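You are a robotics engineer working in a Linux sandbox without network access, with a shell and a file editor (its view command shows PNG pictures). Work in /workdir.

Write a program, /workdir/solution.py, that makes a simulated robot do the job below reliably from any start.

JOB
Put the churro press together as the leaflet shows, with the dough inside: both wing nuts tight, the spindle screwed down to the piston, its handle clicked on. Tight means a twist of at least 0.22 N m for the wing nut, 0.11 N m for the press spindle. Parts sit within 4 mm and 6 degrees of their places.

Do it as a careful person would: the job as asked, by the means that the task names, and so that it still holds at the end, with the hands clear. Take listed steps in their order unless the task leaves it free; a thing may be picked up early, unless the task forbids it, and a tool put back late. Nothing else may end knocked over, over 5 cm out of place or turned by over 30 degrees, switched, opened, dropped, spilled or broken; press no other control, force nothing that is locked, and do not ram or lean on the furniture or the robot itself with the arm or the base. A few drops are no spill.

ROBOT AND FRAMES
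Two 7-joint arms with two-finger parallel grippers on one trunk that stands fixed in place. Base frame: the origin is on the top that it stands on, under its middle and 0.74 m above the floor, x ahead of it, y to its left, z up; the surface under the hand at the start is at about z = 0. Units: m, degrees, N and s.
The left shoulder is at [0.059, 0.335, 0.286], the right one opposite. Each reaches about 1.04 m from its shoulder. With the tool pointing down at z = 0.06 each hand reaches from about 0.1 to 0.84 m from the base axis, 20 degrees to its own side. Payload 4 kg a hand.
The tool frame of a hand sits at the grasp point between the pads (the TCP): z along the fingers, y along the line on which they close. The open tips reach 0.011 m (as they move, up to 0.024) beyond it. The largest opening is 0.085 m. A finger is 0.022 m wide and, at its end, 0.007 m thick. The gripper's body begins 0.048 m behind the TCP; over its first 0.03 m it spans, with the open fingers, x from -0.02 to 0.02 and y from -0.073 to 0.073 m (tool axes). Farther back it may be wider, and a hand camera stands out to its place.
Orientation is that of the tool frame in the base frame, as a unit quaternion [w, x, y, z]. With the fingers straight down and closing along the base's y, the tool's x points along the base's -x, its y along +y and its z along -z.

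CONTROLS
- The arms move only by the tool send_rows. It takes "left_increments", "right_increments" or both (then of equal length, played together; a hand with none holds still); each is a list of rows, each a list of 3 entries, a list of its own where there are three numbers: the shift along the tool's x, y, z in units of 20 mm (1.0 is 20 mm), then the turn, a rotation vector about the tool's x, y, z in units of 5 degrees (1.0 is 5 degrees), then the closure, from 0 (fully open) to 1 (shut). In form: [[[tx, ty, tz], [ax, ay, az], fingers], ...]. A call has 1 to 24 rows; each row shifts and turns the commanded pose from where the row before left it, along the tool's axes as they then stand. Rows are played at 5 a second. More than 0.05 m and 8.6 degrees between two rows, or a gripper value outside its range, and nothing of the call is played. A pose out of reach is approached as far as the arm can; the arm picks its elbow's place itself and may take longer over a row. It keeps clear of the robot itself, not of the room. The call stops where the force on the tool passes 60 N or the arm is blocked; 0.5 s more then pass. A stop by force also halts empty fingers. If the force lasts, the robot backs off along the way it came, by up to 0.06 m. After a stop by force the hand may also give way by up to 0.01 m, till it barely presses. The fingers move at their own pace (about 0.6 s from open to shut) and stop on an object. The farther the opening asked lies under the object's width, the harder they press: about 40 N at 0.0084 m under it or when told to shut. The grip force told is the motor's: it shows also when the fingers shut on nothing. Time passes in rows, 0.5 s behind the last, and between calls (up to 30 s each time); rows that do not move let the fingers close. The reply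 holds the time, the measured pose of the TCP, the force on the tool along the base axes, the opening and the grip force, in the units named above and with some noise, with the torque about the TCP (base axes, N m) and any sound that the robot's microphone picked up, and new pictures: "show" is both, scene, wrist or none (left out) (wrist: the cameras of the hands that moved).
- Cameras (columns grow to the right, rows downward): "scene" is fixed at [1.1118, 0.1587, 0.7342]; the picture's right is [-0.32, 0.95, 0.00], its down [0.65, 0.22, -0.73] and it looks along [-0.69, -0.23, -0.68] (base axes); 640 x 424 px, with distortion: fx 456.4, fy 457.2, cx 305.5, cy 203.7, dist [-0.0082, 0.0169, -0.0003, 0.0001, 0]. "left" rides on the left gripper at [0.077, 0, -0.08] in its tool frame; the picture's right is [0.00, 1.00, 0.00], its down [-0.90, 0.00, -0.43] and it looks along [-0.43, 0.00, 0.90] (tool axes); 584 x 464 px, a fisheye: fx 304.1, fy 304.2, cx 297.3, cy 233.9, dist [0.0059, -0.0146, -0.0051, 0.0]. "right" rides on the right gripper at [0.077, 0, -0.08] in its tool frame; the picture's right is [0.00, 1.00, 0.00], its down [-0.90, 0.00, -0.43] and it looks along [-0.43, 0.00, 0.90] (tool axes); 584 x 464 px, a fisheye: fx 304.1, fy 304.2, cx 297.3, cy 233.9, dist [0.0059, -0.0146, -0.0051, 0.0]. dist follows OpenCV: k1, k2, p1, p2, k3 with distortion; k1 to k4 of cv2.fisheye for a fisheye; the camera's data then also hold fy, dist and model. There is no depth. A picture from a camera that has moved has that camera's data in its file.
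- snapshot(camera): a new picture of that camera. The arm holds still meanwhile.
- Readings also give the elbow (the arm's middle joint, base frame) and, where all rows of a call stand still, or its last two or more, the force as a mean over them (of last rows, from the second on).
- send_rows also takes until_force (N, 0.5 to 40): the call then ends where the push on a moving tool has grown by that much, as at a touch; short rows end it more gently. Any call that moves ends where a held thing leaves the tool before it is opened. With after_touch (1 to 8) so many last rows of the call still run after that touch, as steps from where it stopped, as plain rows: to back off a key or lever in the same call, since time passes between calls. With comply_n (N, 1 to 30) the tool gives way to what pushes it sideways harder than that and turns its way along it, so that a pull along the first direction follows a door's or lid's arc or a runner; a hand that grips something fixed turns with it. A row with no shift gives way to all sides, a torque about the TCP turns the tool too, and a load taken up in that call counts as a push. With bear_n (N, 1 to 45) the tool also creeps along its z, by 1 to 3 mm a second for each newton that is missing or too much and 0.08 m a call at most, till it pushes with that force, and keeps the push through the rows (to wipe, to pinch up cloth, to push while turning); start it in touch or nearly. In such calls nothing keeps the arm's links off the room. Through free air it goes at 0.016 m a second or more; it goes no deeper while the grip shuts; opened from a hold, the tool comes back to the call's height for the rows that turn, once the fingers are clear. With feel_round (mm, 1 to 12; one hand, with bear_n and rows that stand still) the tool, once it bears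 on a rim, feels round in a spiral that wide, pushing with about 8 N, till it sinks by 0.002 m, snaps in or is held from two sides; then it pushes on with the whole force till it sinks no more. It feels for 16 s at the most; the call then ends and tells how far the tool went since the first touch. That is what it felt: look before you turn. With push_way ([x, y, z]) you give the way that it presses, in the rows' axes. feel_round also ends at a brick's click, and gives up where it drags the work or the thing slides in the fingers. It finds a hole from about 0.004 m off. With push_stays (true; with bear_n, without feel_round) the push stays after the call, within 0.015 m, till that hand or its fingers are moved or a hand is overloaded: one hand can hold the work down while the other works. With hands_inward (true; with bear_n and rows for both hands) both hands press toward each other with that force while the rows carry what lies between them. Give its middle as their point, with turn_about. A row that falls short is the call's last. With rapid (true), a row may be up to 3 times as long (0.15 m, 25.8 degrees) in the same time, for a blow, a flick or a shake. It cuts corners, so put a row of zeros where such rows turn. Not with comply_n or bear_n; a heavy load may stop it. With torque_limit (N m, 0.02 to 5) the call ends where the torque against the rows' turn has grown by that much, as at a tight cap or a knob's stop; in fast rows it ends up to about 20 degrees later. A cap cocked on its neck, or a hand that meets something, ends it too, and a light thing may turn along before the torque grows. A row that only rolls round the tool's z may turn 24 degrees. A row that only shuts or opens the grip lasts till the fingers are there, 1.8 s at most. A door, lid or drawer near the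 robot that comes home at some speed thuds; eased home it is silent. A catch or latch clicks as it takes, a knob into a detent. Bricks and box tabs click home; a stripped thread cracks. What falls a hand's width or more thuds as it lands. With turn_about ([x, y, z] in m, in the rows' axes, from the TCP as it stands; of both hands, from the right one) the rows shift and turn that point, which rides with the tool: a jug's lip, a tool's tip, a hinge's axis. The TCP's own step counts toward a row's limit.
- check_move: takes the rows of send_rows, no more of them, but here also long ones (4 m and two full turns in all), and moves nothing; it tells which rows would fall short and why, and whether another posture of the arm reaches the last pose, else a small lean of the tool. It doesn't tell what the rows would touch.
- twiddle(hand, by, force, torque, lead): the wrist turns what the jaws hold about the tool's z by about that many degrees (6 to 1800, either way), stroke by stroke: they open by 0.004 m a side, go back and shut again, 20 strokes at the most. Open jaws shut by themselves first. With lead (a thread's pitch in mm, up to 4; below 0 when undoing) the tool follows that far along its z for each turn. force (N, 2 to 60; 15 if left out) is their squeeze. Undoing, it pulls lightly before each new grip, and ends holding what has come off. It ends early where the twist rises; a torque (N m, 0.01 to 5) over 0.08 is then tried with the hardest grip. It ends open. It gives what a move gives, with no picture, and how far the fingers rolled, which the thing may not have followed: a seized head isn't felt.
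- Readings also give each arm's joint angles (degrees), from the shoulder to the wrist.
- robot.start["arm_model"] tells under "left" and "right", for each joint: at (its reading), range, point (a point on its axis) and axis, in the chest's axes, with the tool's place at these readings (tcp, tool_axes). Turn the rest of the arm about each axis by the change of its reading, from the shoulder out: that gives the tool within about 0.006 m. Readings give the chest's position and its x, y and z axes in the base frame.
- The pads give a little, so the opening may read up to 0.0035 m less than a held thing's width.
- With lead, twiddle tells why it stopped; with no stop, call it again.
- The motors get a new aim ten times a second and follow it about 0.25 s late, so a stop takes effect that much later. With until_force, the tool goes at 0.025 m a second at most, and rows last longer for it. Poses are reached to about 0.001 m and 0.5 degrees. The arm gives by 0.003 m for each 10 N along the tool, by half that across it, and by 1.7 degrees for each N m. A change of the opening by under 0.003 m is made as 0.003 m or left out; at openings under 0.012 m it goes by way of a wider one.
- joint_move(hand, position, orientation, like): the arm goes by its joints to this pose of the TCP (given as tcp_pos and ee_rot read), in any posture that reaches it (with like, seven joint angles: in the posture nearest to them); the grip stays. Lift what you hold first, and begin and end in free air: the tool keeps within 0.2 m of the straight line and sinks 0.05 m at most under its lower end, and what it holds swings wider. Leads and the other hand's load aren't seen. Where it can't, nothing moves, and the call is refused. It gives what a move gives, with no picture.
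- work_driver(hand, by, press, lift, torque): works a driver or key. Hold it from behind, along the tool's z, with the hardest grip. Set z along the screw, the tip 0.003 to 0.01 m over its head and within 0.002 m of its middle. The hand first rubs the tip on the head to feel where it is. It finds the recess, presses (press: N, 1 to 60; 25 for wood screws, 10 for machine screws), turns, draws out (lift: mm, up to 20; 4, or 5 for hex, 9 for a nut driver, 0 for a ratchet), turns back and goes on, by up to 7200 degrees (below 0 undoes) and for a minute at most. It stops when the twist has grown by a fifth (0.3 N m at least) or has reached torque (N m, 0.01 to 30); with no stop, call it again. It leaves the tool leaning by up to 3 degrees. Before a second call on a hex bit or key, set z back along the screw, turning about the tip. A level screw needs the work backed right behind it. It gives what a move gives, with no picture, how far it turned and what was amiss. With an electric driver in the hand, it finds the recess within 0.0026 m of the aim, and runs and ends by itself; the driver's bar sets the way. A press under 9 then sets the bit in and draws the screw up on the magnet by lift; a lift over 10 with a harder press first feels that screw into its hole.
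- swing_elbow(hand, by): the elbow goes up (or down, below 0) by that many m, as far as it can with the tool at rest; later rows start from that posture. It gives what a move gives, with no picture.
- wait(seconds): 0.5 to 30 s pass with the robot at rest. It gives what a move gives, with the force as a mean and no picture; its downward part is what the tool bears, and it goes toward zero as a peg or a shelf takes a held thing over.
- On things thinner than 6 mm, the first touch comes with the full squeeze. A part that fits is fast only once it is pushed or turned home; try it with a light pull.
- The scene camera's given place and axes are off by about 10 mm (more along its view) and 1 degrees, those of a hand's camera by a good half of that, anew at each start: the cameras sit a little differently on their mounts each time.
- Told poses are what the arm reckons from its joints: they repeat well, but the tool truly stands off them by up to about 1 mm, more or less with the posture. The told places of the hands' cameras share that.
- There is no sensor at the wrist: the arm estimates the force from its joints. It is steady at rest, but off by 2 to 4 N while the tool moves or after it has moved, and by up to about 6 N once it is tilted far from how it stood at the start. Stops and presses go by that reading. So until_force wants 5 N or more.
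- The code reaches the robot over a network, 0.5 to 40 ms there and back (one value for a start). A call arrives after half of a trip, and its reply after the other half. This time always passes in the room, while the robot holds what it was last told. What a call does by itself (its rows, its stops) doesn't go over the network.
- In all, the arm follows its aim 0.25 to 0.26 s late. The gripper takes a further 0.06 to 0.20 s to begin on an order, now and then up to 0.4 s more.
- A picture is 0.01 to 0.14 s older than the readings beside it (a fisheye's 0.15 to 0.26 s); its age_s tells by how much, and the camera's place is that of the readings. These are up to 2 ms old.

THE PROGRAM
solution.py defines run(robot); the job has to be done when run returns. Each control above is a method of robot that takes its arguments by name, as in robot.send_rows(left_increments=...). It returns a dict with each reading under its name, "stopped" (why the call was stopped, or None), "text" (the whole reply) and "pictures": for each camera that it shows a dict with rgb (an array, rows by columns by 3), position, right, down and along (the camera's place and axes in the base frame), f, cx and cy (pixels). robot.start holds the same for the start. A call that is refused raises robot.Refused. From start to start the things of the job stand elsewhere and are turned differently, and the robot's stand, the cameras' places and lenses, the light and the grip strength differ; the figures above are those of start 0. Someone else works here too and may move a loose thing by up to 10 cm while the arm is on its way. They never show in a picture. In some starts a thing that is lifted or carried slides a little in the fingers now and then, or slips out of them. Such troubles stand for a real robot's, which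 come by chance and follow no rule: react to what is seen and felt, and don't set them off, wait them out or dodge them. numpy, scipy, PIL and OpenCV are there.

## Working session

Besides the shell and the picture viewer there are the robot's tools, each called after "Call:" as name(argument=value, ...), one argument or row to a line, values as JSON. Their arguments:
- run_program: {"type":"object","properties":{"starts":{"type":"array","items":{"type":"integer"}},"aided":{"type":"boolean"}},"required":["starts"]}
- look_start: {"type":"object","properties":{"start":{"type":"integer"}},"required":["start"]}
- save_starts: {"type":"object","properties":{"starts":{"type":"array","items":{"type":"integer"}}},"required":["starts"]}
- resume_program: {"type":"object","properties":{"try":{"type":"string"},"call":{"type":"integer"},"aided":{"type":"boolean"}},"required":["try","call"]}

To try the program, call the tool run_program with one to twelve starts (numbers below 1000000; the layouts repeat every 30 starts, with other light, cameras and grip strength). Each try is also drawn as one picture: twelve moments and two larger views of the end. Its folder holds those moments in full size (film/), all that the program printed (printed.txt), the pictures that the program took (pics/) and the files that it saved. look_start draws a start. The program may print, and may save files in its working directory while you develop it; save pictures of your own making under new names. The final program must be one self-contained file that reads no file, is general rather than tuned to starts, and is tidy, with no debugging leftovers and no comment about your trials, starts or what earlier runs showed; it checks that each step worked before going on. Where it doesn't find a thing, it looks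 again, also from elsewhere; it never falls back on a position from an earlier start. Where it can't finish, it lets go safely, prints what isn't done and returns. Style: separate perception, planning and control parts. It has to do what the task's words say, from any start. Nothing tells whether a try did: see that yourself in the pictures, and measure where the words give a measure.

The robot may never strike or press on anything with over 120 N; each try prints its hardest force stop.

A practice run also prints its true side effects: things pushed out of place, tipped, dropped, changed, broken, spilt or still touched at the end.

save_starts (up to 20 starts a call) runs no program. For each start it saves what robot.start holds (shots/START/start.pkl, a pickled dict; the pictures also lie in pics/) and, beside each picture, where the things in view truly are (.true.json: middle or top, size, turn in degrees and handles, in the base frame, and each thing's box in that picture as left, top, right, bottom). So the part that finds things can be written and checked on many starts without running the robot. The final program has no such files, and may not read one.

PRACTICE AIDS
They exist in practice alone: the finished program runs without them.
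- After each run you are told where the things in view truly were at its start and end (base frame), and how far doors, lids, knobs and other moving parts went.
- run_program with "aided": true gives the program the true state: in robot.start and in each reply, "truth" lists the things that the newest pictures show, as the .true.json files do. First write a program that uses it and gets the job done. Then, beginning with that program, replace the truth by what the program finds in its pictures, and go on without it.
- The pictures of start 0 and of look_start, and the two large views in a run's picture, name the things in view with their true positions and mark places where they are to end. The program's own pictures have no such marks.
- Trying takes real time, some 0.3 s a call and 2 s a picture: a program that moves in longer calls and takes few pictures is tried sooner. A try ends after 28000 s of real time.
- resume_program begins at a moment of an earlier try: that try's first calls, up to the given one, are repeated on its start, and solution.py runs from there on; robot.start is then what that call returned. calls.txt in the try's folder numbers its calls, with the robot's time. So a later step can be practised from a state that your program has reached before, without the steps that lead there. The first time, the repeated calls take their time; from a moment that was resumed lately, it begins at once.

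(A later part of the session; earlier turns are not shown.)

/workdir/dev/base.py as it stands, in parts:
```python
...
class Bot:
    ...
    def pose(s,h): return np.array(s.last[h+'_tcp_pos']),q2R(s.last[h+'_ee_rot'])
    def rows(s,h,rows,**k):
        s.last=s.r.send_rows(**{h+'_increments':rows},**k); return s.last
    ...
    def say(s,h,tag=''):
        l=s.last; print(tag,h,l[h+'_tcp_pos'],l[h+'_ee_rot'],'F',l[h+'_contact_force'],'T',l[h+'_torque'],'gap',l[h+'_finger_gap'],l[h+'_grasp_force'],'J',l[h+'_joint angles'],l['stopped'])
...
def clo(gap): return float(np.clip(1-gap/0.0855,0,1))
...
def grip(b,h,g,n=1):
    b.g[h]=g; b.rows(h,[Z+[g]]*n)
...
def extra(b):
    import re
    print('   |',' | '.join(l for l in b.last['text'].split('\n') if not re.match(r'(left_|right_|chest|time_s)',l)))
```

```bash
cd /workdir; cat > dev/e8.py <<'E'
def run(robot):
    b=Bot(robot); h='left'; b.g[h]=1
    def st(tag,name='wing nut'):
        b.say(h,tag)
        for t in robot.snapshot(camera=h)['truth']:
            if t['name']==name and t['centre'][2]>0.1: print('      ',t['centre'],'rel',np.round((t['centre']-b.pose(h)[0])*1e3,1),t['yaw'],t['tilt'],t['foot_top_z'],end='')
            if 'stand' in t['name']: print('      stand',t['centre'],t['yaw'],end='')
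        print()
    def yaw():
        R=b.pose(h)[1]; return round(np.degrees(np.arctan2(-R[1,0],-R[0,0])),1)
    back=10+180/22.5
    grip(b,h,clo(0.05)); b.rows(h,[[[0,0,0],[0,0,-4.5],clo(0.05)]]*8+[[[0,0,0],[0,0,-1.8],clo(0.05)]]); 
    for k in range(8):
        grip(b,h,1); b.say(h,'regrip')
        b.rows(h,[[[0,0,0.00125/0.02/16],[0,0,4.5],1]]*8,torque_limit=0.15); st(f'turn {yaw()}'); extra(b)
        if b.last['stopped']: break
        grip(b,h,clo(0.05)); b.rows(h,[[[0,0,0],[0,0,-4.5],clo(0.05)]]*8)
    for k in range(14):
        b.rows(h,[[[0,0,0],[0,0,0.4],1]]*2+[Z+[1]]*2); st(f'step {yaw()}'); extra(b)
        if abs(b.last['left_torque'][2])>1.2: break
    grip(b,h,clo(0.05)); st('open')
E
cat dev/base.py dev/e8.py > solution.py
```

```text
(no output)
```

Call:
resume_program(
  try="runs/012_start3",
  call=152,
  aided=true,
)

```text
start 3: the program ran to its end; ended at 216 s after 40 calls; force stops 0; side effects: none; picture: runs/013_start3/film.png
truly, at the start (base frame, m): churro press stand middle [0.541, 0.035, 0.103], turned 96.0 degrees; star nozzle middle [0.6, -0.17, 0.014], turned 90.0 degrees; press barrel middle [0.45, -0.285, 0.048], turned 90.0 degrees; churro dough plug middle [0.6, -0.285, 0.027], turned 90.0 degrees; press piston middle [0.45, -0.17, 0.028], turned 90.0 degrees; press crossbar middle [0.54, 0.256, 0.011], turned 88.0 degrees; wing nut middle [0.624, 0.219, 0.014], turned 88.0 degrees; wing nut middle [0.627, 0.319, 0.014], turned 88.0 degrees; press spindle middle [0.453, 0.354, 0.04], turned 88.0 degrees; press handle middle [0.455, 0.244, 0.014], turned 88.0 degrees; churro press tray middle [0.525, -0.23, 0.006], turned 90.0 degrees; churro press tray middle [0.531, 0.281, 0.013], turned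 88.0 degrees; leaflet middle [0.226, -0.044, 0.133], turned 90.0 degrees
truly, at the end (base frame, m): churro press stand middle [0.541, 0.035, 0.103], turned 96.0 degrees; press barrel middle [0.542, 0.035, 0.111], turned 90.0 degrees; press piston middle [0.543, 0.035, 0.152], turned 90.0 degrees; press crossbar middle [0.542, 0.036, 0.185], turned 95.0 degrees; wing nut middle [0.536, 0.09, 0.204], turned 126.0 degrees; wing nut middle [0.627, 0.319, 0.014], turned 88.0 degrees; press spindle middle [0.453, 0.354, 0.04], turned 88.0 degrees; press handle middle [0.455, 0.244, 0.014], turned 88.0 degrees; churro press tray middle [0.531, 0.281, 0.013], turned 88.0 degrees; leaflet middle [0.226, -0.044, 0.133], turned 90.0 degrees; churro press tray middle [0.525, -0.23, 0.006], turned 90.0 degrees
 turn about the tool's z of: [210.0, -220.0]
step 147.8 left [0.5364, 0.09, 0.2191] [0.0, 0.961, -0.277, -0.002] F [-0.2, 1.1, -1.4] T [-0.13, -0.15, 0.13] gap 0.0167 37.8 J [50.6, 39.0, 44.5, 76.1, -27.1, 75.7, 26.3] None
      stand [0.541, 0.035, 0.103] 96.0       [0.536, 0.09, 0.204] rel [ -0.4   0.  -15.1] 146.0 0 [0.194, 0.214]
   | left joints allow a turn about the tool's z of: [210.0, -220.0]
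step 143.6 left [0.5364, 0.09, 0.2191] [0.0, 0.95, -0.312, -0.002] F [-0.8, 1.2, -0.4] T [-0.27, -0.16, 0.19] gap 0.0167 37.6 J [50.1, 38.7, 43.3, 76.1, -26.3, 75.4, 29.7] None
      stand [0.541, 0.035, 0.103] 96.0       [0.536, 0.09, 0.204] rel [ -0.4   0.  -15.1] 142.0 0 [0.194, 0.214]
   | left joints allow a turn about the tool's z of: [200.0, -230.0]
step 140.1 left [0.5364, 0.09, 0.2191] [-0.001, 0.94, -0.341, -0.002] F [-0.5, 1.7, -0.1] T [-0.27, -0.11, 0.16] gap 0.0167 37.3 J [49.6, 38.5, 42.3, 76.1, -25.6, 75.2, 32.9] None
      stand [0.541, 0.035, 0.103] 96.0       [0.536, 0.09, 0.204] rel [ -0.4   0.  -15.1] 138.0 0 [0.194, 0.214]
   | left joints allow a turn about the tool's z of: [200.0, -230.0]
step 135.8 left [0.5364, 0.0899, 0.219] [-0.001, 0.927, -0.376, -0.001] F [-0.1, 1.8, -0.3] T [-0.32, -0.09, 0.14] gap 0.0167 37.8 J [49.0, 38.2, 41.1, 76.0, -24.8, 74.9, 36.5] None
      stand [0.541, 0.035, 0.103] 96.0       [0.536, 0.09, 0.204] rel [ -0.4   0.1 -15. ] 134.0 0 [0.194, 0.214]
   | left joints allow a turn about the tool's z of: [200.0, -240.0]
step 131.8 left [0.5364, 0.0899, 0.219] [-0.001, 0.913, -0.408, -0.002] F [-1.2, 0.8, 0.0] T [-0.24, -0.2, 0.18] gap 0.0167 38.0 J [48.5, 38.0, 40.0, 76.0, -24.1, 74.7, 39.9] None
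      stand [0.541, 0.035, 0.103] 96.0       [0.536, 0.09, 0.204] rel [ -0.4   0.1 -15. ] 130.0 0 [0.194, 0.214]
   | left joints allow a turn about the tool's z of: [190.0, -240.0]
step 128.0 left [0.5364, 0.0899, 0.219] [-0.001, 0.899, -0.438, -0.002] F [0.0, 1.5, 0.1] T [-0.22, -0.14, 0.11] gap 0.0167 37.7 J [47.9, 37.7, 38.9, 76.0, -23.4, 74.4, 43.3] None
      stand [0.541, 0.035, 0.103] 96.0       [0.536, 0.09, 0.204] rel [ -0.4   0.1 -15. ] 126.0 0 [0.194, 0.214]
   | left joints allow a turn about the tool's z of: [190.0, -240.0]
open left [0.5364, 0.0899, 0.219] [-0.001, 0.899, -0.438, -0.002] F [0.1, 1.4, 0.1] T [-0.22, -0.13, 0.09] gap 0.0499 0.1 J [47.9, 37.7, 38.9, 76.0, -23.4, 74.4, 43.3] None
      stand [0.541, 0.035, 0.103] 96.0       [0.536, 0.09, 0.204] rel [ -0.4   0.1 -15. ] 126.0 0 [0.194, 0.214]
```

```bash
cd /workdir; cut -c1-300 runs/013_start3/printed.txt | sed 's/left joints allow a turn about the tool.s z of//' | grep -v '^   | : \[[-0-9., ]*\]$'; tail -62 runs/013_start3/calls.txt | tr '\n' ';' | sed 's/ s send_rows//g;s/ s snapshot/p/g'
```

```text
regrip left [0.5367, 0.0901, 0.2202] [0.001, 0.992, 0.124, -0.001] F [-0.5, 1.6, 0.7] T [-0.39, -0.22, 0.07] gap 0.0167 37.5 J [57.3, 44.0, 60.7, 76.5, -38.0, 80.7, -12.3] None
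turn 13.7 left [0.536, 0.0901, 0.2194] [-0.001, -0.119, 0.993, -0.003] F [-4.1, 1.1, -1.3] T [-0.11, -0.07, 0.14] gap 0.0167 37.6 J [-5.9, 56.1, -78.1, 73.7, 54.0, 89.4, 102.3] None
      stand [0.541, 0.035, 0.103] 96.0       [0.536, 0.09, 0.205] rel [  0.   -0.1 -14.4] -167.0 0 [0.195, 0.215]
regrip left [0.5364, 0.0901, 0.2193] [0.0, 0.992, 0.125, 0.0] F [-0.3, 1.4, -0.7] T [0.07, -0.06, -0.03] gap 0.0167 37.6 J [57.5, 44.0, 60.7, 76.7, -37.9, 80.4, -12.3] None
turn -176.3 left [0.5364, 0.0901, 0.2192] [0.0, 0.999, 0.032, -0.002] F [-0.7, 0.6, 0.8] T [-0.02, -0.22, 0.05] gap 0.0167 38.1 J [54.4, 41.5, 53.1, 76.3, -32.8, 78.1, -5.3] stopped in row 2 (left hand): the torque grew by the amount asked; the commanded pose is now the measured one
      stand [0.541, 0.035, 0.103] 96.0       [0.536, 0.09, 0.204] rel [ -0.4  -0.1 -15.2] -178.0 0 [0.194, 0.214]
   | : [240.0, -190.0] | stopped in row 2 (left hand): the torque grew by the amount asked; the commanded pose is now the measured one
step 180.0 left [0.5364, 0.0901, 0.2192] [0.001, 1.0, 0.0, -0.002] F [-0.7, 0.4, -0.3] T [-0.06, -0.21, 0.06] gap 0.0167 38.1 J [54.0, 41.1, 52.2, 76.4, -32.2, 77.8, -2.2] None
      stand [0.541, 0.035, 0.103] 96.0       [0.536, 0.09, 0.204] rel [ -0.4  -0.1 -15.2] 178.0 0 [0.194, 0.214]
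step 175.8 left [0.5364, 0.0901, 0.2192] [0.001, 0.999, -0.037, -0.002] F [-0.7, 1.1, -0.2] T [-0.26, -0.2, 0.04] gap 0.0167 37.7 J [53.5, 40.8, 51.0, 76.3, -31.4, 77.4, 1.5] None
      stand [0.541, 0.035, 0.103] 96.0       [0.536, 0.09, 0.204] rel [ -0.4  -0.1 -15.2] 174.0 0 [0.194, 0.214]
step 171.7 left [0.5365, 0.0901, 0.2192] [0.001, 0.997, -0.072, -0.002] F [0.1, 2.0, -0.5] T [-0.32, -0.08, 0.07] gap 0.0167 37.5 J [53.0, 40.5, 49.9, 76.3, -30.7, 77.1, 5.0] None
      stand [0.541, 0.035, 0.103] 96.0       [0.536, 0.09, 0.204] rel [ -0.5  -0.1 -15.2] 170.0 0 [0.194, 0.214]
step 168.1 left [0.5365, 0.0901, 0.2192] [0.001, 0.995, -0.104, -0.002] F [0.4, 1.9, -0.3] T [-0.3, -0.14, -0.05] gap 0.0167 37.3 J [52.5, 40.2, 48.9, 76.2, -30.0, 76.8, 8.1] None
      stand [0.541, 0.035, 0.103] 96.0       [0.536, 0.09, 0.204] rel [ -0.5  -0.1 -15.2] 166.0 0 [0.194, 0.214]
step 163.9 left [0.5365, 0.09, 0.2191] [0.001, 0.99, -0.14, -0.002] F [0.2, 1.4, -0.4] T [-0.37, -0.12, 0.11] gap 0.0167 37.5 J [52.0, 39.9, 47.7, 76.2, -29.2, 76.5, 11.7] None
      stand [0.541, 0.035, 0.103] 96.0       [0.536, 0.09, 0.204] rel [ -0.5   0.  -15.1] 162.0 0 [0.194, 0.214]
step 160.0 left [0.5365, 0.09, 0.2191] [0.0, 0.985, -0.174, -0.002] F [0.8, 1.9, -1.0] T [-0.37, -0.05, 0.03] gap 0.0167 37.8 J [51.5, 39.6, 46.6, 76.2, -28.5, 76.2, 15.1] None
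      stand [0.541, 0.035, 0.103] 96.0       [0.536, 0.09, 0.204] rel [ -0.5   0.  -15.1] 158.0 0 [0.194, 0.214]
step 156.0 left [0.5364, 0.09, 0.2191] [0.001, 0.978, -0.208, -0.002] F [0.7, 1.0, -1.4] T [-0.17, -0.05, 0.07] gap 0.0167 37.5 J [51.0, 39.3, 45.5, 76.1, -27.8, 76.0, 18.5] None
      stand [0.541, 0.035, 0.103] 96.0       [0.536, 0.09, 0.204] rel [ -0.4   0.  -15.1] 154.0 0 [0.194, 0.214]
step 152.0 left [0.5364, 0.09, 0.2191] [0.0, 0.97, -0.242, -0.002] F [0.9, 2.3, -1.0] T [-0.3, -0.06, 0.05] gap 0.0167 38.0 J [50.5, 39.0, 44.3, 76.1, -27.0, 75.7, 22.0] None
      stand [0.541, 0.035, 0.103] 96.0       [0.536, 0.09, 0.204] rel [ -0.4   0.  -15.1] 150.0 0 [0.194, 0.214]
step 147.8 left [0.5364, 0.09, 0.2191] [0.0, 0.961, -0.277, -0.002] F [-0.2, 1.1, -1.4] T [-0.13, -0.15, 0.13] gap 0.0167 37.8 J [50.6, 39.0, 44.5, 76.1, -27.1, 75.7, 26.3] None
      stand [0.541, 0.035, 0.103] 96.0       [0.536, 0.09, 0.204] rel [ -0.4   0.  -15.1] 146.0 0 [0.194, 0.214]
step 143.6 left [0.5364, 0.09, 0.2191] [0.0, 0.95, -0.312, -0.002] F [-0.8, 1.2, -0.4] T [-0.27, -0.16, 0.19] gap 0.0167 37.6 J [50.1, 38.7, 43.3, 76.1, -26.3, 75.4, 29.7] None
      stand [0.541, 0.035, 0.103] 96.0       [0.536, 0.09, 0.204] rel [ -0.4   0.  -15.1] 142.0 0 [0.194, 0.214]
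step 140.1 left [0.5364, 0.09, 0.2191] [-0.001, 0.94, -0.341, -0.002] F [-0.5, 1.7, -0.1] T [-0.27, -0.11, 0.16] gap 0.0167 37.3 J [49.6, 38.5, 42.3, 76.1, -25.6, 75.2, 32.9] None
      stand [0.541, 0.035, 0.103] 96.0       [0.536, 0.09, 0.204] rel [ -0.4   0.  -15.1] 138.0 0 [0.194, 0.214]
step 135.8 left [0.5364, 0.0899, 0.219] [-0.001, 0.927, -0.376, -0.001] F [-0.1, 1.8, -0.3] T [-0.32, -0.09, 0.14] gap 0.0167 37.8 J [49.0, 38.2, 41.1, 76.0, -24.8, 74.9, 36.5] None
      stand [0.541, 0.035, 0.103] 96.0       [0.536, 0.09, 0.204] rel [ -0.4   0.1 -15. ] 134.0 0 [0.194, 0.214]
step 131.8 left [0.5364, 0.0899, 0.219] [-0.001, 0.913, -0.408, -0.002] F [-1.2, 0.8, 0.0] T [-0.24, -0.2, 0.18] gap 0.0167 38.0 J [48.5, 38.0, 40.0, 76.0, -24.1, 74.7, 39.9] None
      stand [0.541, 0.035, 0.103] 96.0       [0.536, 0.09, 0.204] rel [ -0.4   0.1 -15. ] 130.0 0 [0.194, 0.214]
step 128.0 left [0.5364, 0.0899, 0.219] [-0.001, 0.899, -0.438, -0.002] F [0.0, 1.5, 0.1] T [-0.22, -0.14, 0.11] gap 0.0167 37.7 J [47.9, 37.7, 38.9, 76.0, -23.4, 74.4, 43.3] None
      stand [0.541, 0.035, 0.103] 96.0       [0.536, 0.09, 0.204] rel [ -0.4   0.1 -15. ] 126.0 0 [0.194, 0.214]
open left [0.5364, 0.0899, 0.219] [-0.001, 0.899, -0.438, -0.002] F [0.1, 1.4, 0.1] T [-0.22, -0.13, 0.09] gap 0.0499 0.1 J [47.9, 37.7, 38.9, 76.0, -23.4, 74.4, 43.3] None
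      stand [0.541, 0.035, 0.103] 96.0       [0.536, 0.09, 0.204] rel [ -0.4   0.1 -15. ] 126.0 0 [0.194, 0.214]
131 135.4p;132 136.5;133 136.5p;134 142.6;135 143.7;136 143.7p;137 152.6;138 152.7p;139 153.8;140 153.8p;141 159.6;142 160.7;143 160.7p;144 166.6;145 166.6p;146 167.7;147 167.7p;148 173.5;149 174.6;150 174.7p;151 180.4;152 180.4p;153 181.7;154 184.7;155 185.8;156 189.1;157 189.1p;158 191.0;159 193.8;160 195.5;161 196.4;162 196.4p;163 197.7;164 197.7p;165 199.1;166 199.1p;167 200.4;168 200.4p;169 201.8;170 201.8p;171 203.1;172 203.1p;173 204.4;174 204.5p;175 205.8;176 205.8p;177 207.1;178 207.2p;179 208.5;180 208.5p;181 209.8;182 209.8p;183 211.2;184 211.2p;185 212.5;186 212.5p;187 213.8;188 213.9p;189 215.2;190 215.2p;191 216.3;192 216.3p;
```

```bash
cd /workdir; ls; ls dev runs; cat dev/base.py; cat dev/e8.py
```

```text
dev
pics
runs
shots
solution.py
start0
tab.py
dev:
base.py
cam.py
crop.py
e1.py
e2.py
e3.py
e4.py
e5.py
e6.py
e7.py
e8.py
fit0.py
g3.pkl
geo.py
show.py

runs:
002_start1
004_start0
005_start3
006_start3
007_start3
008_start3
009_start3
010_start3
011_start3
012_start3
013_start3
import numpy as np, cv2, pickle
from scipy.spatial.transform import Rotation as Rot
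def q2R(q): return Rot.from_quat([q[1],q[2],q[3],q[0]]).as_matrix()
def R2q(R):
    q=Rot.from_matrix(R).as_quat(); return [float(q[3]),float(q[0]),float(q[1]),float(q[2])]
def down(yaw):
    a=np.radians(yaw); c,s=np.cos(a),np.sin(a)
    return np.array([[-c,-s,0],[-s,c,0],[0,0,-1.]])
CAMP=np.array([0.077,0,-0.08]); CAMR=np.array([[0,1,0],[-0.903,0,-0.4296],[-0.4296,0,0.903]]).T
def look(campos,target,downhint):
    z=np.array(target,float)-campos; z/=np.linalg.norm(z)
    y=np.array(downhint,float); y-=z*(y@z); y/=np.linalg.norm(y); x=np.cross(y,z)
    R=np.stack([x,y,z],1)@CAMR.T
    R=Rot.from_matrix(R).as_matrix()
    return np.array(campos)-R@CAMP,R
class Bot:
    def __init__(s,robot):
        s.r=robot; s.last=robot.start; s.g={'left':0.,'right':0.}; s.n=0
    def pose(s,h): return np.array(s.last[h+'_tcp_pos']),q2R(s.last[h+'_ee_rot'])
    def rows(s,h,rows,**k):
        s.last=s.r.send_rows(**{h+'_increments':rows},**k); return s.last
    def move(s,h,p=None,R=None,g=None,step=0.04,astep=8,**k):
        p0,R0=s.pose(h)
        p=p0 if p is None else np.array(p,float); R=R0 if R is None else R
        if g is not None: s.g[h]=g
        rv=Rot.from_matrix(R0.T@R).as_rotvec()
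        n=int(max(1,np.ceil(np.linalg.norm(p-p0)/step),np.ceil(np.degrees(np.linalg.norm(rv))/astep)))
        rows=[]
        for i in range(n):
            Ri=R0@Rot.from_rotvec(rv*i/n).as_matrix()
            rows.append([(Ri.T@(p-p0)/n/0.02).tolist(),(np.degrees(rv)/n/5).tolist(),s.g[h]])
        for i in range(0,n,24):
            s.rows(h,rows[i:i+24],**k)
            if s.last['stopped']: print('stopped',s.last['stopped']); break
        return s.last
    def jmove(s,h,p,R,**k):
        s.last=s.r.joint_move(hand=h,position=[float(x) for x in p],orientation=R2q(R),**k); return s.last
    def snap(s,c,name=None):
        r=s.r.snapshot(camera=c); pic=r['pictures'][c]
        if name: pickle.dump(dict(pic=pic,last={k:v for k,v in s.last.items() if k!='pictures'},truth=r.get('truth')),open(name+'.pkl','wb'))
        return pic
    def say(s,h,tag=''):
        l=s.last; print(tag,h,l[h+'_tcp_pos'],l[h+'_ee_rot'],'F',l[h+'_contact_force'],'T',l[h+'_torque'],'gap',l[h+'_finger_gap'],l[h+'_grasp_force'],'J',l[h+'_joint angles'],l['stopped'])
def thing(r,name,k=0):
    return [t for t in r['truth'] if t['name']==name][k]
def tip(gap): return 0.011-0.044+np.sqrt(0.0575**2-(gap/2-0.0055)**2)
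def clo(gap): return float(np.clip(1-gap/0.0855,0,1))
Z=[[0,0,0],[0,0,0]]
def grip(b,h,g,n=1):
    b.g[h]=g; b.rows(h,[Z+[g]]*n)
def fine(b,h,p,R,n=3):
    for i in range(n):
        b.move(h,p,R)
        q,Q=b.pose(h); e=(q-p)*1e3; a=np.degrees(Rot.from_matrix(R.T@Q).as_rotvec())
        print('   fine',np.round(e,2),np.round(a,2))
        if np.linalg.norm(e)<0.3 and np.linalg.norm(a)<0.4: break
def tr(b,*names):
    for t in b.r.snapshot(camera='scene')['truth']:
        if any(n in t['name'] for n in names): print('     T',t['name'],t['centre'],t['yaw'],t['tilt'],t['foot_top_z'],t['size'],{k:v for k,v in t.items() if k not in 'name centre yaw tilt foot_top_z size box'.split()})
def extra(b):
    import re
    print('   |',' | '.join(l for l in b.last['text'].split('\n') if not re.match(r'(left_|right_|chest|time_s)',l)))
def run(robot):
    b=Bot(robot); h='left'; b.g[h]=1
    def st(tag,name='wing nut'):
        b.say(h,tag)
        for t in robot.snapshot(camera=h)['truth']:
            if t['name']==name and t['centre'][2]>0.1: print('      ',t['centre'],'rel',np.round((t['centre']-b.pose(h)[0])*1e3,1),t['yaw'],t['tilt'],t['foot_top_z'],end='')
            if 'stand' in t['name']: print('      stand',t['centre'],t['yaw'],end='')
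        print()
    def yaw():
        R=b.pose(h)[1]; return round(np.degrees(np.arctan2(-R[1,0],-R[0,0])),1)
    back=10+180/22.5
    grip(b,h,clo(0.05)); b.rows(h,[[[0,0,0],[0,0,-4.5],clo(0.05)]]*8+[[[0,0,0],[0,0,-1.8],clo(0.05)]]); 
    for k in range(8):
        grip(b,h,1); b.say(h,'regrip')
        b.rows(h,[[[0,0,0.00125/0.02/16],[0,0,4.5],1]]*8,torque_limit=0.15); st(f'turn {yaw()}'); extra(b)
        if b.last['stopped']: break
        grip(b,h,clo(0.05)); b.rows(h,[[[0,0,0],[0,0,-4.5],clo(0.05)]]*8)
    for k in range(14):
        b.rows(h,[[[0,0,0],[0,0,0.4],1]]*2+[Z+[1]]*2); st(f'step {yaw()}'); extra(b)
        if abs(b.last['left_torque'][2])>1.2: break
    grip(b,h,clo(0.05)); st('open')
```

```bash
cd /workdir; cat dev/cam.py; cat dev/fit0.py; cat dev/geo.py; cat dev/show.py
```

```text
import numpy as np, cv2
def project(pic,P):
    P=np.asarray(P,float); d=P-pic['position']
    x,y,z=d@pic['right'],d@pic['down'],d@pic['along']; k=pic['dist']
    if pic['model']=='fisheye':
        r=np.maximum(np.hypot(x,y),1e-9); t=np.arctan2(r,z); t2=t*t
        s=t*(1+t2*(k[0]+t2*(k[1]+t2*(k[2]+t2*k[3]))))/r
        u,v=x*s,y*s
    else:
        x,y=x/z,y/z; r2=x*x+y*y; s=1+r2*(k[0]+r2*(k[1]+r2*k[4]))
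        u=x*s+2*k[2]*x*y+k[3]*(r2+2*x*x); v=y*s+k[2]*(r2+2*y*y)+2*k[3]*x*y
    return np.stack([pic['cx']+pic['f']*u,pic['cy']+pic['fy']*v],-1)
def plane(pic,c,u,v,w,h,res):
    a=(np.arange(int(w/res))+.5)*res-w/2; b=(np.arange(int(h/res))+.5)*res-h/2
    P=np.array(c)+a[None,:,None]*np.array(u)+b[:,None,None]*np.array(v)
    uv=project(pic,P).astype(np.float32)
    return cv2.remap(pic['rgb'],uv[...,0],uv[...,1],cv2.INTER_CUBIC)
"""dev tool: edge-based bundle fit with free geometry parameters"""
import numpy as np, cv2, pickle, glob
from scipy.spatial.transform import Rotation as Rot
from scipy.optimize import least_squares
from scipy.ndimage import map_coordinates, gaussian_filter1d
from cam import project
def corrected(pic,m):
    A=np.stack([pic['right'],pic['down'],pic['along']],1)
    B=A@Rot.from_rotvec(m[3:]).as_matrix()
    return dict(pic,position=pic['position']+A@m[:3],right=B[:,0],down=B[:,1],along=B[:,2])
def circ(r,z,cx=0,cy=0,n=48):
    a=np.arange(n)*2*np.pi/n
    return np.stack([cx+r*np.cos(a),cy+r*np.sin(a),z+0*a],1),np.stack([-np.sin(a),np.cos(a),0*a],1)
def seg(p,q,n=16):
    p=np.array(p,float);q=np.array(q,float);t=(np.arange(n)+.5)/n*.84+.08
    return p+(q-p)*t[:,None],np.tile((q-p)/np.linalg.norm(q-p),(n,1))
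def sil(r,z0,z1,eye,cx=0,cy=0,n=8):
    d=eye[:2]-[cx,cy]; L=np.linalg.norm(d); a=np.arctan2(d[1],d[0]); b=np.arccos(min(1,r/L))
    o=[seg([cx+r*np.cos(t),cy+r*np.sin(t),z0],[cx+r*np.cos(t),cy+r*np.sin(t),z1],n) for t in (a-b,a+b)]
    return np.vstack([x[0] for x in o]),np.vstack([x[1] for x in o])
def rect(a,b,z,cx=0,cy=0,n=16):
    c=[(cx-a,cy-b,z),(cx+a,cy-b,z),(cx+a,cy+b,z),(cx-a,cy+b,z)]
    o=[seg(c[i],c[(i+1)%4],n) for i in range(4)]
    return np.vstack([x[0] for x in o]),np.vstack([x[1] for x in o])
def tube(ri,ro,z0,z1,cx=0,cy=0):
    def f(P):
        r=np.hypot(P[...,0]-cx,P[...,1]-cy); e=3e-4
        return (r<ro-e)&((r>ri+e)|(ri==0))&(P[...,2]>z0+e)&(P[...,2]<z1-e)
    return f
def box(a,b,z0,z1,cx=0,cy=0):
    e=3e-4
    return lambda P:(abs(P[...,0]-cx)<a-e)&(abs(P[...,1]-cy)<b-e)&(P[...,2]>z0+e)&(P[...,2]<z1-e)
def model(name,g,eye):
    G=lambda k:g[name+'.'+k]
    if name=='nozzle':
        return [circ(G('rf'),G('zf')),circ(G('ri'),.020),circ(G('rb'),G('zb')),sil(G('rs'),.004,.017,eye),circ(G('rs'),G('zs'))],[tube(G('ri'),G('rs'),0,.019),tube(G('rb'),G('rf'),0,G('zf'))]
    if name=='plug':
        return [circ(G('r')-.0006,G('zt')),sil(G('r'),.004,.041,eye),circ(G('r')-.0006,G('zb'))],[tube(0,G('r')-.0006,G('zb'),G('zt'))]
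    if name=='piston':
        return [circ(G('r'),G('zd')),circ(G('rs'),G('zt')),sil(G('rs'),.015,.046,eye),circ(G('r'),0.0005)],[tube(0,G('r'),0,G('zd')),tube(0,G('rs'),0,.048)]
    if name=='barrel':
        return [circ(G('r'),G('zo')),circ(G('ri'),G('zi')),sil(G('r'),.02,.086,eye)],[tube(G('ri'),G('r'),0,.087)]
    if name=='stand':
        s=G('s')
        E=[rect(.085,.07,G('zp')),rect(.085,.07,0.001),circ(G('ro'),G('zr')),circ(G('ri'),G('zr')),circ(G('rh'),G('zh')),circ(G('ri'),G('zh'))]
        S=[box(.085,.07,0,G('zp')),tube(G('ri'),G('ro'),G('zh')-.008,G('zr')),tube(G('rh'),G('ro'),G('zh')-.008,G('zh')),box(.012,.007,.04,.055,.045),box(.012,.007,.04,.055,-.045)]
        for x in (-s,s):
            E+=[sil(G('rp'),.07,.175,eye,x,n=16),sil(G('rt'),.185,.203,eye,x),circ(G('rt'),G('zt'),x,n=16),circ(G('rp'),G('zs'),x,n=20)]
            S+=[tube(0,G('rp'),0,G('zs'),x),tube(0,G('rt'),0,G('zt'),x),tube(0,.011,.04,.058,x)]
        return E,S
    if name=='crossbar':
        return [rect(G('a'),G('b'),G('z')),circ(G('rh'),G('z'),G('s'),n=16),circ(G('rh'),G('z'),-G('s'),n=16),circ(G('rb'),G('zb'),n=24),circ(G('ri'),G('zb'),n=24),rect(G('a'),G('b'),0)],[box(G('a'),G('b'),0,G('z'))]
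    if name=='nut':
        return [circ(G('r'),G('z'),n=24),circ(G('ri'),G('z'),n=20),circ(G('r'),0,n=24),sil(G('r'),.001,.009,eye,n=4)],[tube(0,G('r'),0,G('z')),box(.0065,.002,.003,.02,.0125),box(.0065,.002,.003,.02,-.0125)]
    if name=='spindle':
        return [circ(G('r'),G('z1')),circ(G('r'),G('z0')),sil(G('r'),.045,.055,eye),sil(G('rp'),.061,.070,eye),circ(G('rp'),G('zt'),n=16),sil(G('rs'),.023,.044,eye),circ(G('rk'),G('zk')),sil(G('rk'),0,.02,eye),circ(G('rk'),0)],[tube(0,G('r'),G('z0'),G('z1')),tube(0,G('rp'),.05,G('zt')),tube(0,G('rs'),0,.05),tube(0,G('rk'),0,G('zk'))]
    if name=='handle':
        return [circ(G('r'),G('z')),circ(G('r'),0),rect(G('l'),G('b'),G('z1'),G('c')),rect(G('l'),G('b'),G('z1'),-G('c')),rect(G('l'),G('b'),G('z0'),G('c')),rect(G('l'),G('b'),G('z0'),-G('c'))],[tube(0,G('r'),0,G('z')),box(G('l'),G('b'),G('z0'),G('z1'),G('c')),box(G('l'),G('b'),G('z0'),G('z1'),-G('c'))]
G0={'nozzle':dict(rf=.0275,zf=.003,ri=.0185,rb=.012,zb=.003,rs=.0235,zs=.018),'plug':dict(r=.022,zt=.0435,zb=.0015),'piston':dict(r=.023,zd=.011,rs=.009,zt=.0475),
'barrel':dict(r=.0275,ri=.024,zo=.0875,zi=.0875),'stand':dict(s=.055,zp=.011,ro=.034,ri=.029,zr=.062,rh=.017,zh=.053,rp=.007,rt=.004,zt=.205,zs=.182),
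'crossbar':dict(a=.07,b=.015,z=.014,rh=.0045,s=.055,rb=.011,ri=.0065,zb=.014),'nut':dict(r=.0085,z=.011,ri=.004),
'spindle':dict(r=.015,z0=.044,z1=.056,rp=.0045,zt=.071,rs=.006,rk=.011,zk=.022),'handle':dict(r=.012,z=.0195,l=.021,c=.034,b=.008,z1=.017,z0=.005)}
def frame(name,g):
    a=g[name+'.yaw']; return np.array([g[name+'.x'],g[name+'.y'],g[name+'.Z']]),np.array([[np.cos(a),-np.sin(a),0],[np.sin(a),np.cos(a),0],[0,0,1]])
def pts(name,g,cam,vis=False):
    p,R=frame(name,g); eye=(cam['position']-p)@R
    E,S=model(name,g,eye); P=np.vstack([e[0] for e in E]); T=np.vstack([e[1] for e in E])
    uv=project(cam,P@R.T+p)
    if not vis: return uv
    t=project(cam,(P+T*1e-4)@R.T+p)-uv; t/=np.linalg.norm(t,axis=1)[:,None]+1e-12
    d=eye-P; d/=np.linalg.norm(d,axis=1)[:,None]
    Q=P[:,None]+d[:,None]*np.arange(.001,.2,.001)[None,:,None]
    ok=~np.any([s(Q).any(1) for s in S],0)
    ok&=(uv[:,0]>20)&(uv[:,0]<564)&(uv[:,1]>10)&(uv[:,1]<450)&~((uv[:,1]>275)&(abs(uv[:,0]-297)>95))&(uv[:,1]<395)
    return uv,np.stack([-t[:,1],t[:,0]],1),ok
def edges(img,uv,n,rng):
    s=np.arange(-rng-2,rng+2.01,.25); Q=(uv[:,None]+n[:,None]*s[None,:,None]); t=np.stack([n[:,1],-n[:,0]],1)
    prof=sum(cv2.remap(img,(Q[...,0]+k*t[:,:1]).astype('f'),(Q[...,1]+k*t[:,1:]).astype('f'),cv2.INTER_CUBIC) for k in (-1,0,1))/3
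    gr=np.linalg.norm(gaussian_filter1d(prof,2.4,axis=1,order=1),axis=2)*4
    pk=np.zeros_like(gr); pk[:,1:-1]=(gr[:,1:-1]>gr[:,:-2])&(gr[:,1:-1]>=gr[:,2:]); pk*=abs(s)<=rng
    i=np.argmax(pk*np.sqrt(gr)*np.exp(-.5*(s/rng*1.3)**2),1).clip(1,len(s)-2); k=np.arange(len(uv))
    a,b,c=gr[k,i-1],gr[k,i],gr[k,i+1]
    return s[i]+.25*np.clip(.5*(a-c)/(a-2*b+c-1e-9),-1,1),b*pk[k,i]
M=lambda g,h:np.array([g[f'{h}.{i}'] for i in range(6)])
def solve(g,obs,free,rng,prior):
    data=[]
    for pic,h,name in obs:
        uv,n,ok=pts(name,g,corrected(pic,M(g,h)),True)
        o,w=edges(pic['rgb'].astype('f'),uv,n,rng); ok&=w>3
        data.append((uv+n*o[:,None],n,ok,np.minimum(w/15,1)))
    def f(x):
        q=dict(g); q.update(zip(free,x))
        return np.concatenate([(((pts(name,q,corrected(pic,M(q,h)))-t)*n).sum(1)*w)[ok] for (pic,h,name),(t,n,ok,w) in zip(obs,data)]+[(x-[prior[k] for k in free])*[30 if k[-1] in '012345' or k.split('.')[1] in 'x y yaw' else 300 for k in free]])
    r=least_squares(f,[g[k] for k in free],loss='cauchy',f_scale=max(.4,rng/5),x_scale=1e-3,max_nfev=8)
    g.update(zip(free,r.x)); return np.median(abs(r.fun))
def draw(g,pic,h,name,half=100,scale=2.6):
    uv,n,ok=pts(name,g,corrected(pic,M(g,h)),True); c=(uv.min(0)+uv.max(0))/2; half=max(uv.max(0)-uv.min(0))/2+12; scale=240/half
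    A=np.array([[-scale,0,240+scale*c[0]],[0,-scale,240+scale*c[1]]])
    im=cv2.warpAffine(pic['rgb'],A,(480,480),flags=cv2.INTER_CUBIC); im=(255*(im/255.)**.75).astype('u1')
    for p in uv[ok]@A[:,:2].T+A[:,2]: cv2.circle(im,(int(p[0]*16),int(p[1]*16)),18,(255,0,255),-1,cv2.LINE_AA,4)
    return im
def sheet(ims,out,cols=3):
    while len(ims)%cols: ims.append(ims[0]*0)
    cv2.imwrite(out,np.vstack([np.hstack(ims[i:i+cols]) for i in range(0,len(ims),cols)])[...,::-1])
from fit0 import *
g={f'{n}.{k}':v for n,d in G0.items() for k,v in d.items()}
g.update({'stand.zr':.069,'stand.zh':.061,'stand.zs':.179})
for n,(x,y,z,a) in dict(stand=(.541,.035,0,95.6),nozzle=(.6,-.17,.004,0),barrel=(.45,-.285,.004,0),plug=(.6,-.285,.004,0),piston=(.45,-.17,.004,0),crossbar=(.54,.256,.004,88),nut=(.627,.319,.004,88),spindle=(.453,.354,.004,88),handle=(.455,.244,.004,88)).items():
    g.update({n+'.x':x,n+'.y':y,n+'.Z':z,n+'.yaw':np.radians(a)})
for h in ('left','right'):
    for i in range(6): g[f'{h}.{i}']=0.
L=lambda n:[pickle.load(open(f,'rb'))['pic'] for f in sorted(glob.glob(f'../runs/006_start3/{n}_*.pkl'))]
L5=lambda n:[pickle.load(open(f,'rb'))['pic'] for f in sorted(glob.glob(f'../runs/005_start3/{n}_*.pkl'))]
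prior=dict(g)
for h,names in (('right',['nozzle','plug','piston','barrel','stand']),('left',['crossbar','nut','spindle','handle'])):
    if h=='right': obs=[(p,h,'stand') for p in L('stand')]+[(p,h,n) for n in names[:4] for p in L('trayA')+L('trayA2')]
    else: obs=[(p,h,n) for n in names for p in L('trayB')]+[(p,h,'spindle') for p in L('spin')]+[(p,h,n) for n in names for p in L5(n)[:3]]
    cam=[f'{h}.{i}' for i in range(6)]
    for rng in (14,12,10,8,6,4,3): print(h,rng,solve(g,obs,cam,rng,prior),np.round(M(g,h)*1e3,1))
    free=cam+[n+k for n in names for k in ('.x','.y')]+[n+'.yaw' for n in names if n in('stand','crossbar','handle')]+[f'{n}.{k}' for n in names for k in G0[n]]
    for rng in (4,3,3,2,2): print(h,rng,solve(g,obs,free,rng,prior),np.round(M(g,h)*1e3,1))
    for n in names: print(n,{k.split('.')[1]:round(float(v)*1e3,1) for k,v in g.items() if k.startswith(n+'.')})
    sheet([cv2.resize(draw(g,*o),(320,320),interpolation=cv2.INTER_AREA) for o in obs],f'../pics/fit_{h}.png',6)
pickle.dump(g,open('g3.pkl','wb'))
import sys,pickle,cv2,numpy as np
def show(files,out='/workdir/pics/t.png',cols=3,crop=None,scale=1):
    ims=[]
    for f in files:
        im=pickle.load(open(f,'rb'))['pic']['rgb'] if f.endswith('pkl') else cv2.imread(f)[...,::-1]
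        if im.shape[0]==464:
            if crop: im=im[crop[1]:crop[3],crop[0]:crop[2]]
            im=im[::-1,::-1]
        else: im=cv2.resize(im,(584,464))
        im=cv2.resize(im,None,fx=scale,fy=scale,interpolation=cv2.INTER_CUBIC)
        im=(255*(im/255.)**0.75).astype(np.uint8)
        cv2.putText(im,f.split('/')[-1][:-4],(5,18),0,0.6,(255,255,0),1); ims.append(im)
    while len(ims)%cols: ims.append(ims[0]*0)
    cv2.imwrite(out,np.vstack([np.hstack(ims[i:i+cols]) for i in range(0,len(ims),cols)])[...,::-1])
if __name__=='__main__':
    a=sys.argv[1:]; k={}
    if a[0]=='-c': k=dict(crop=(167,170,427,400),scale=2); a=a[1:]
    show(a,**k)
```

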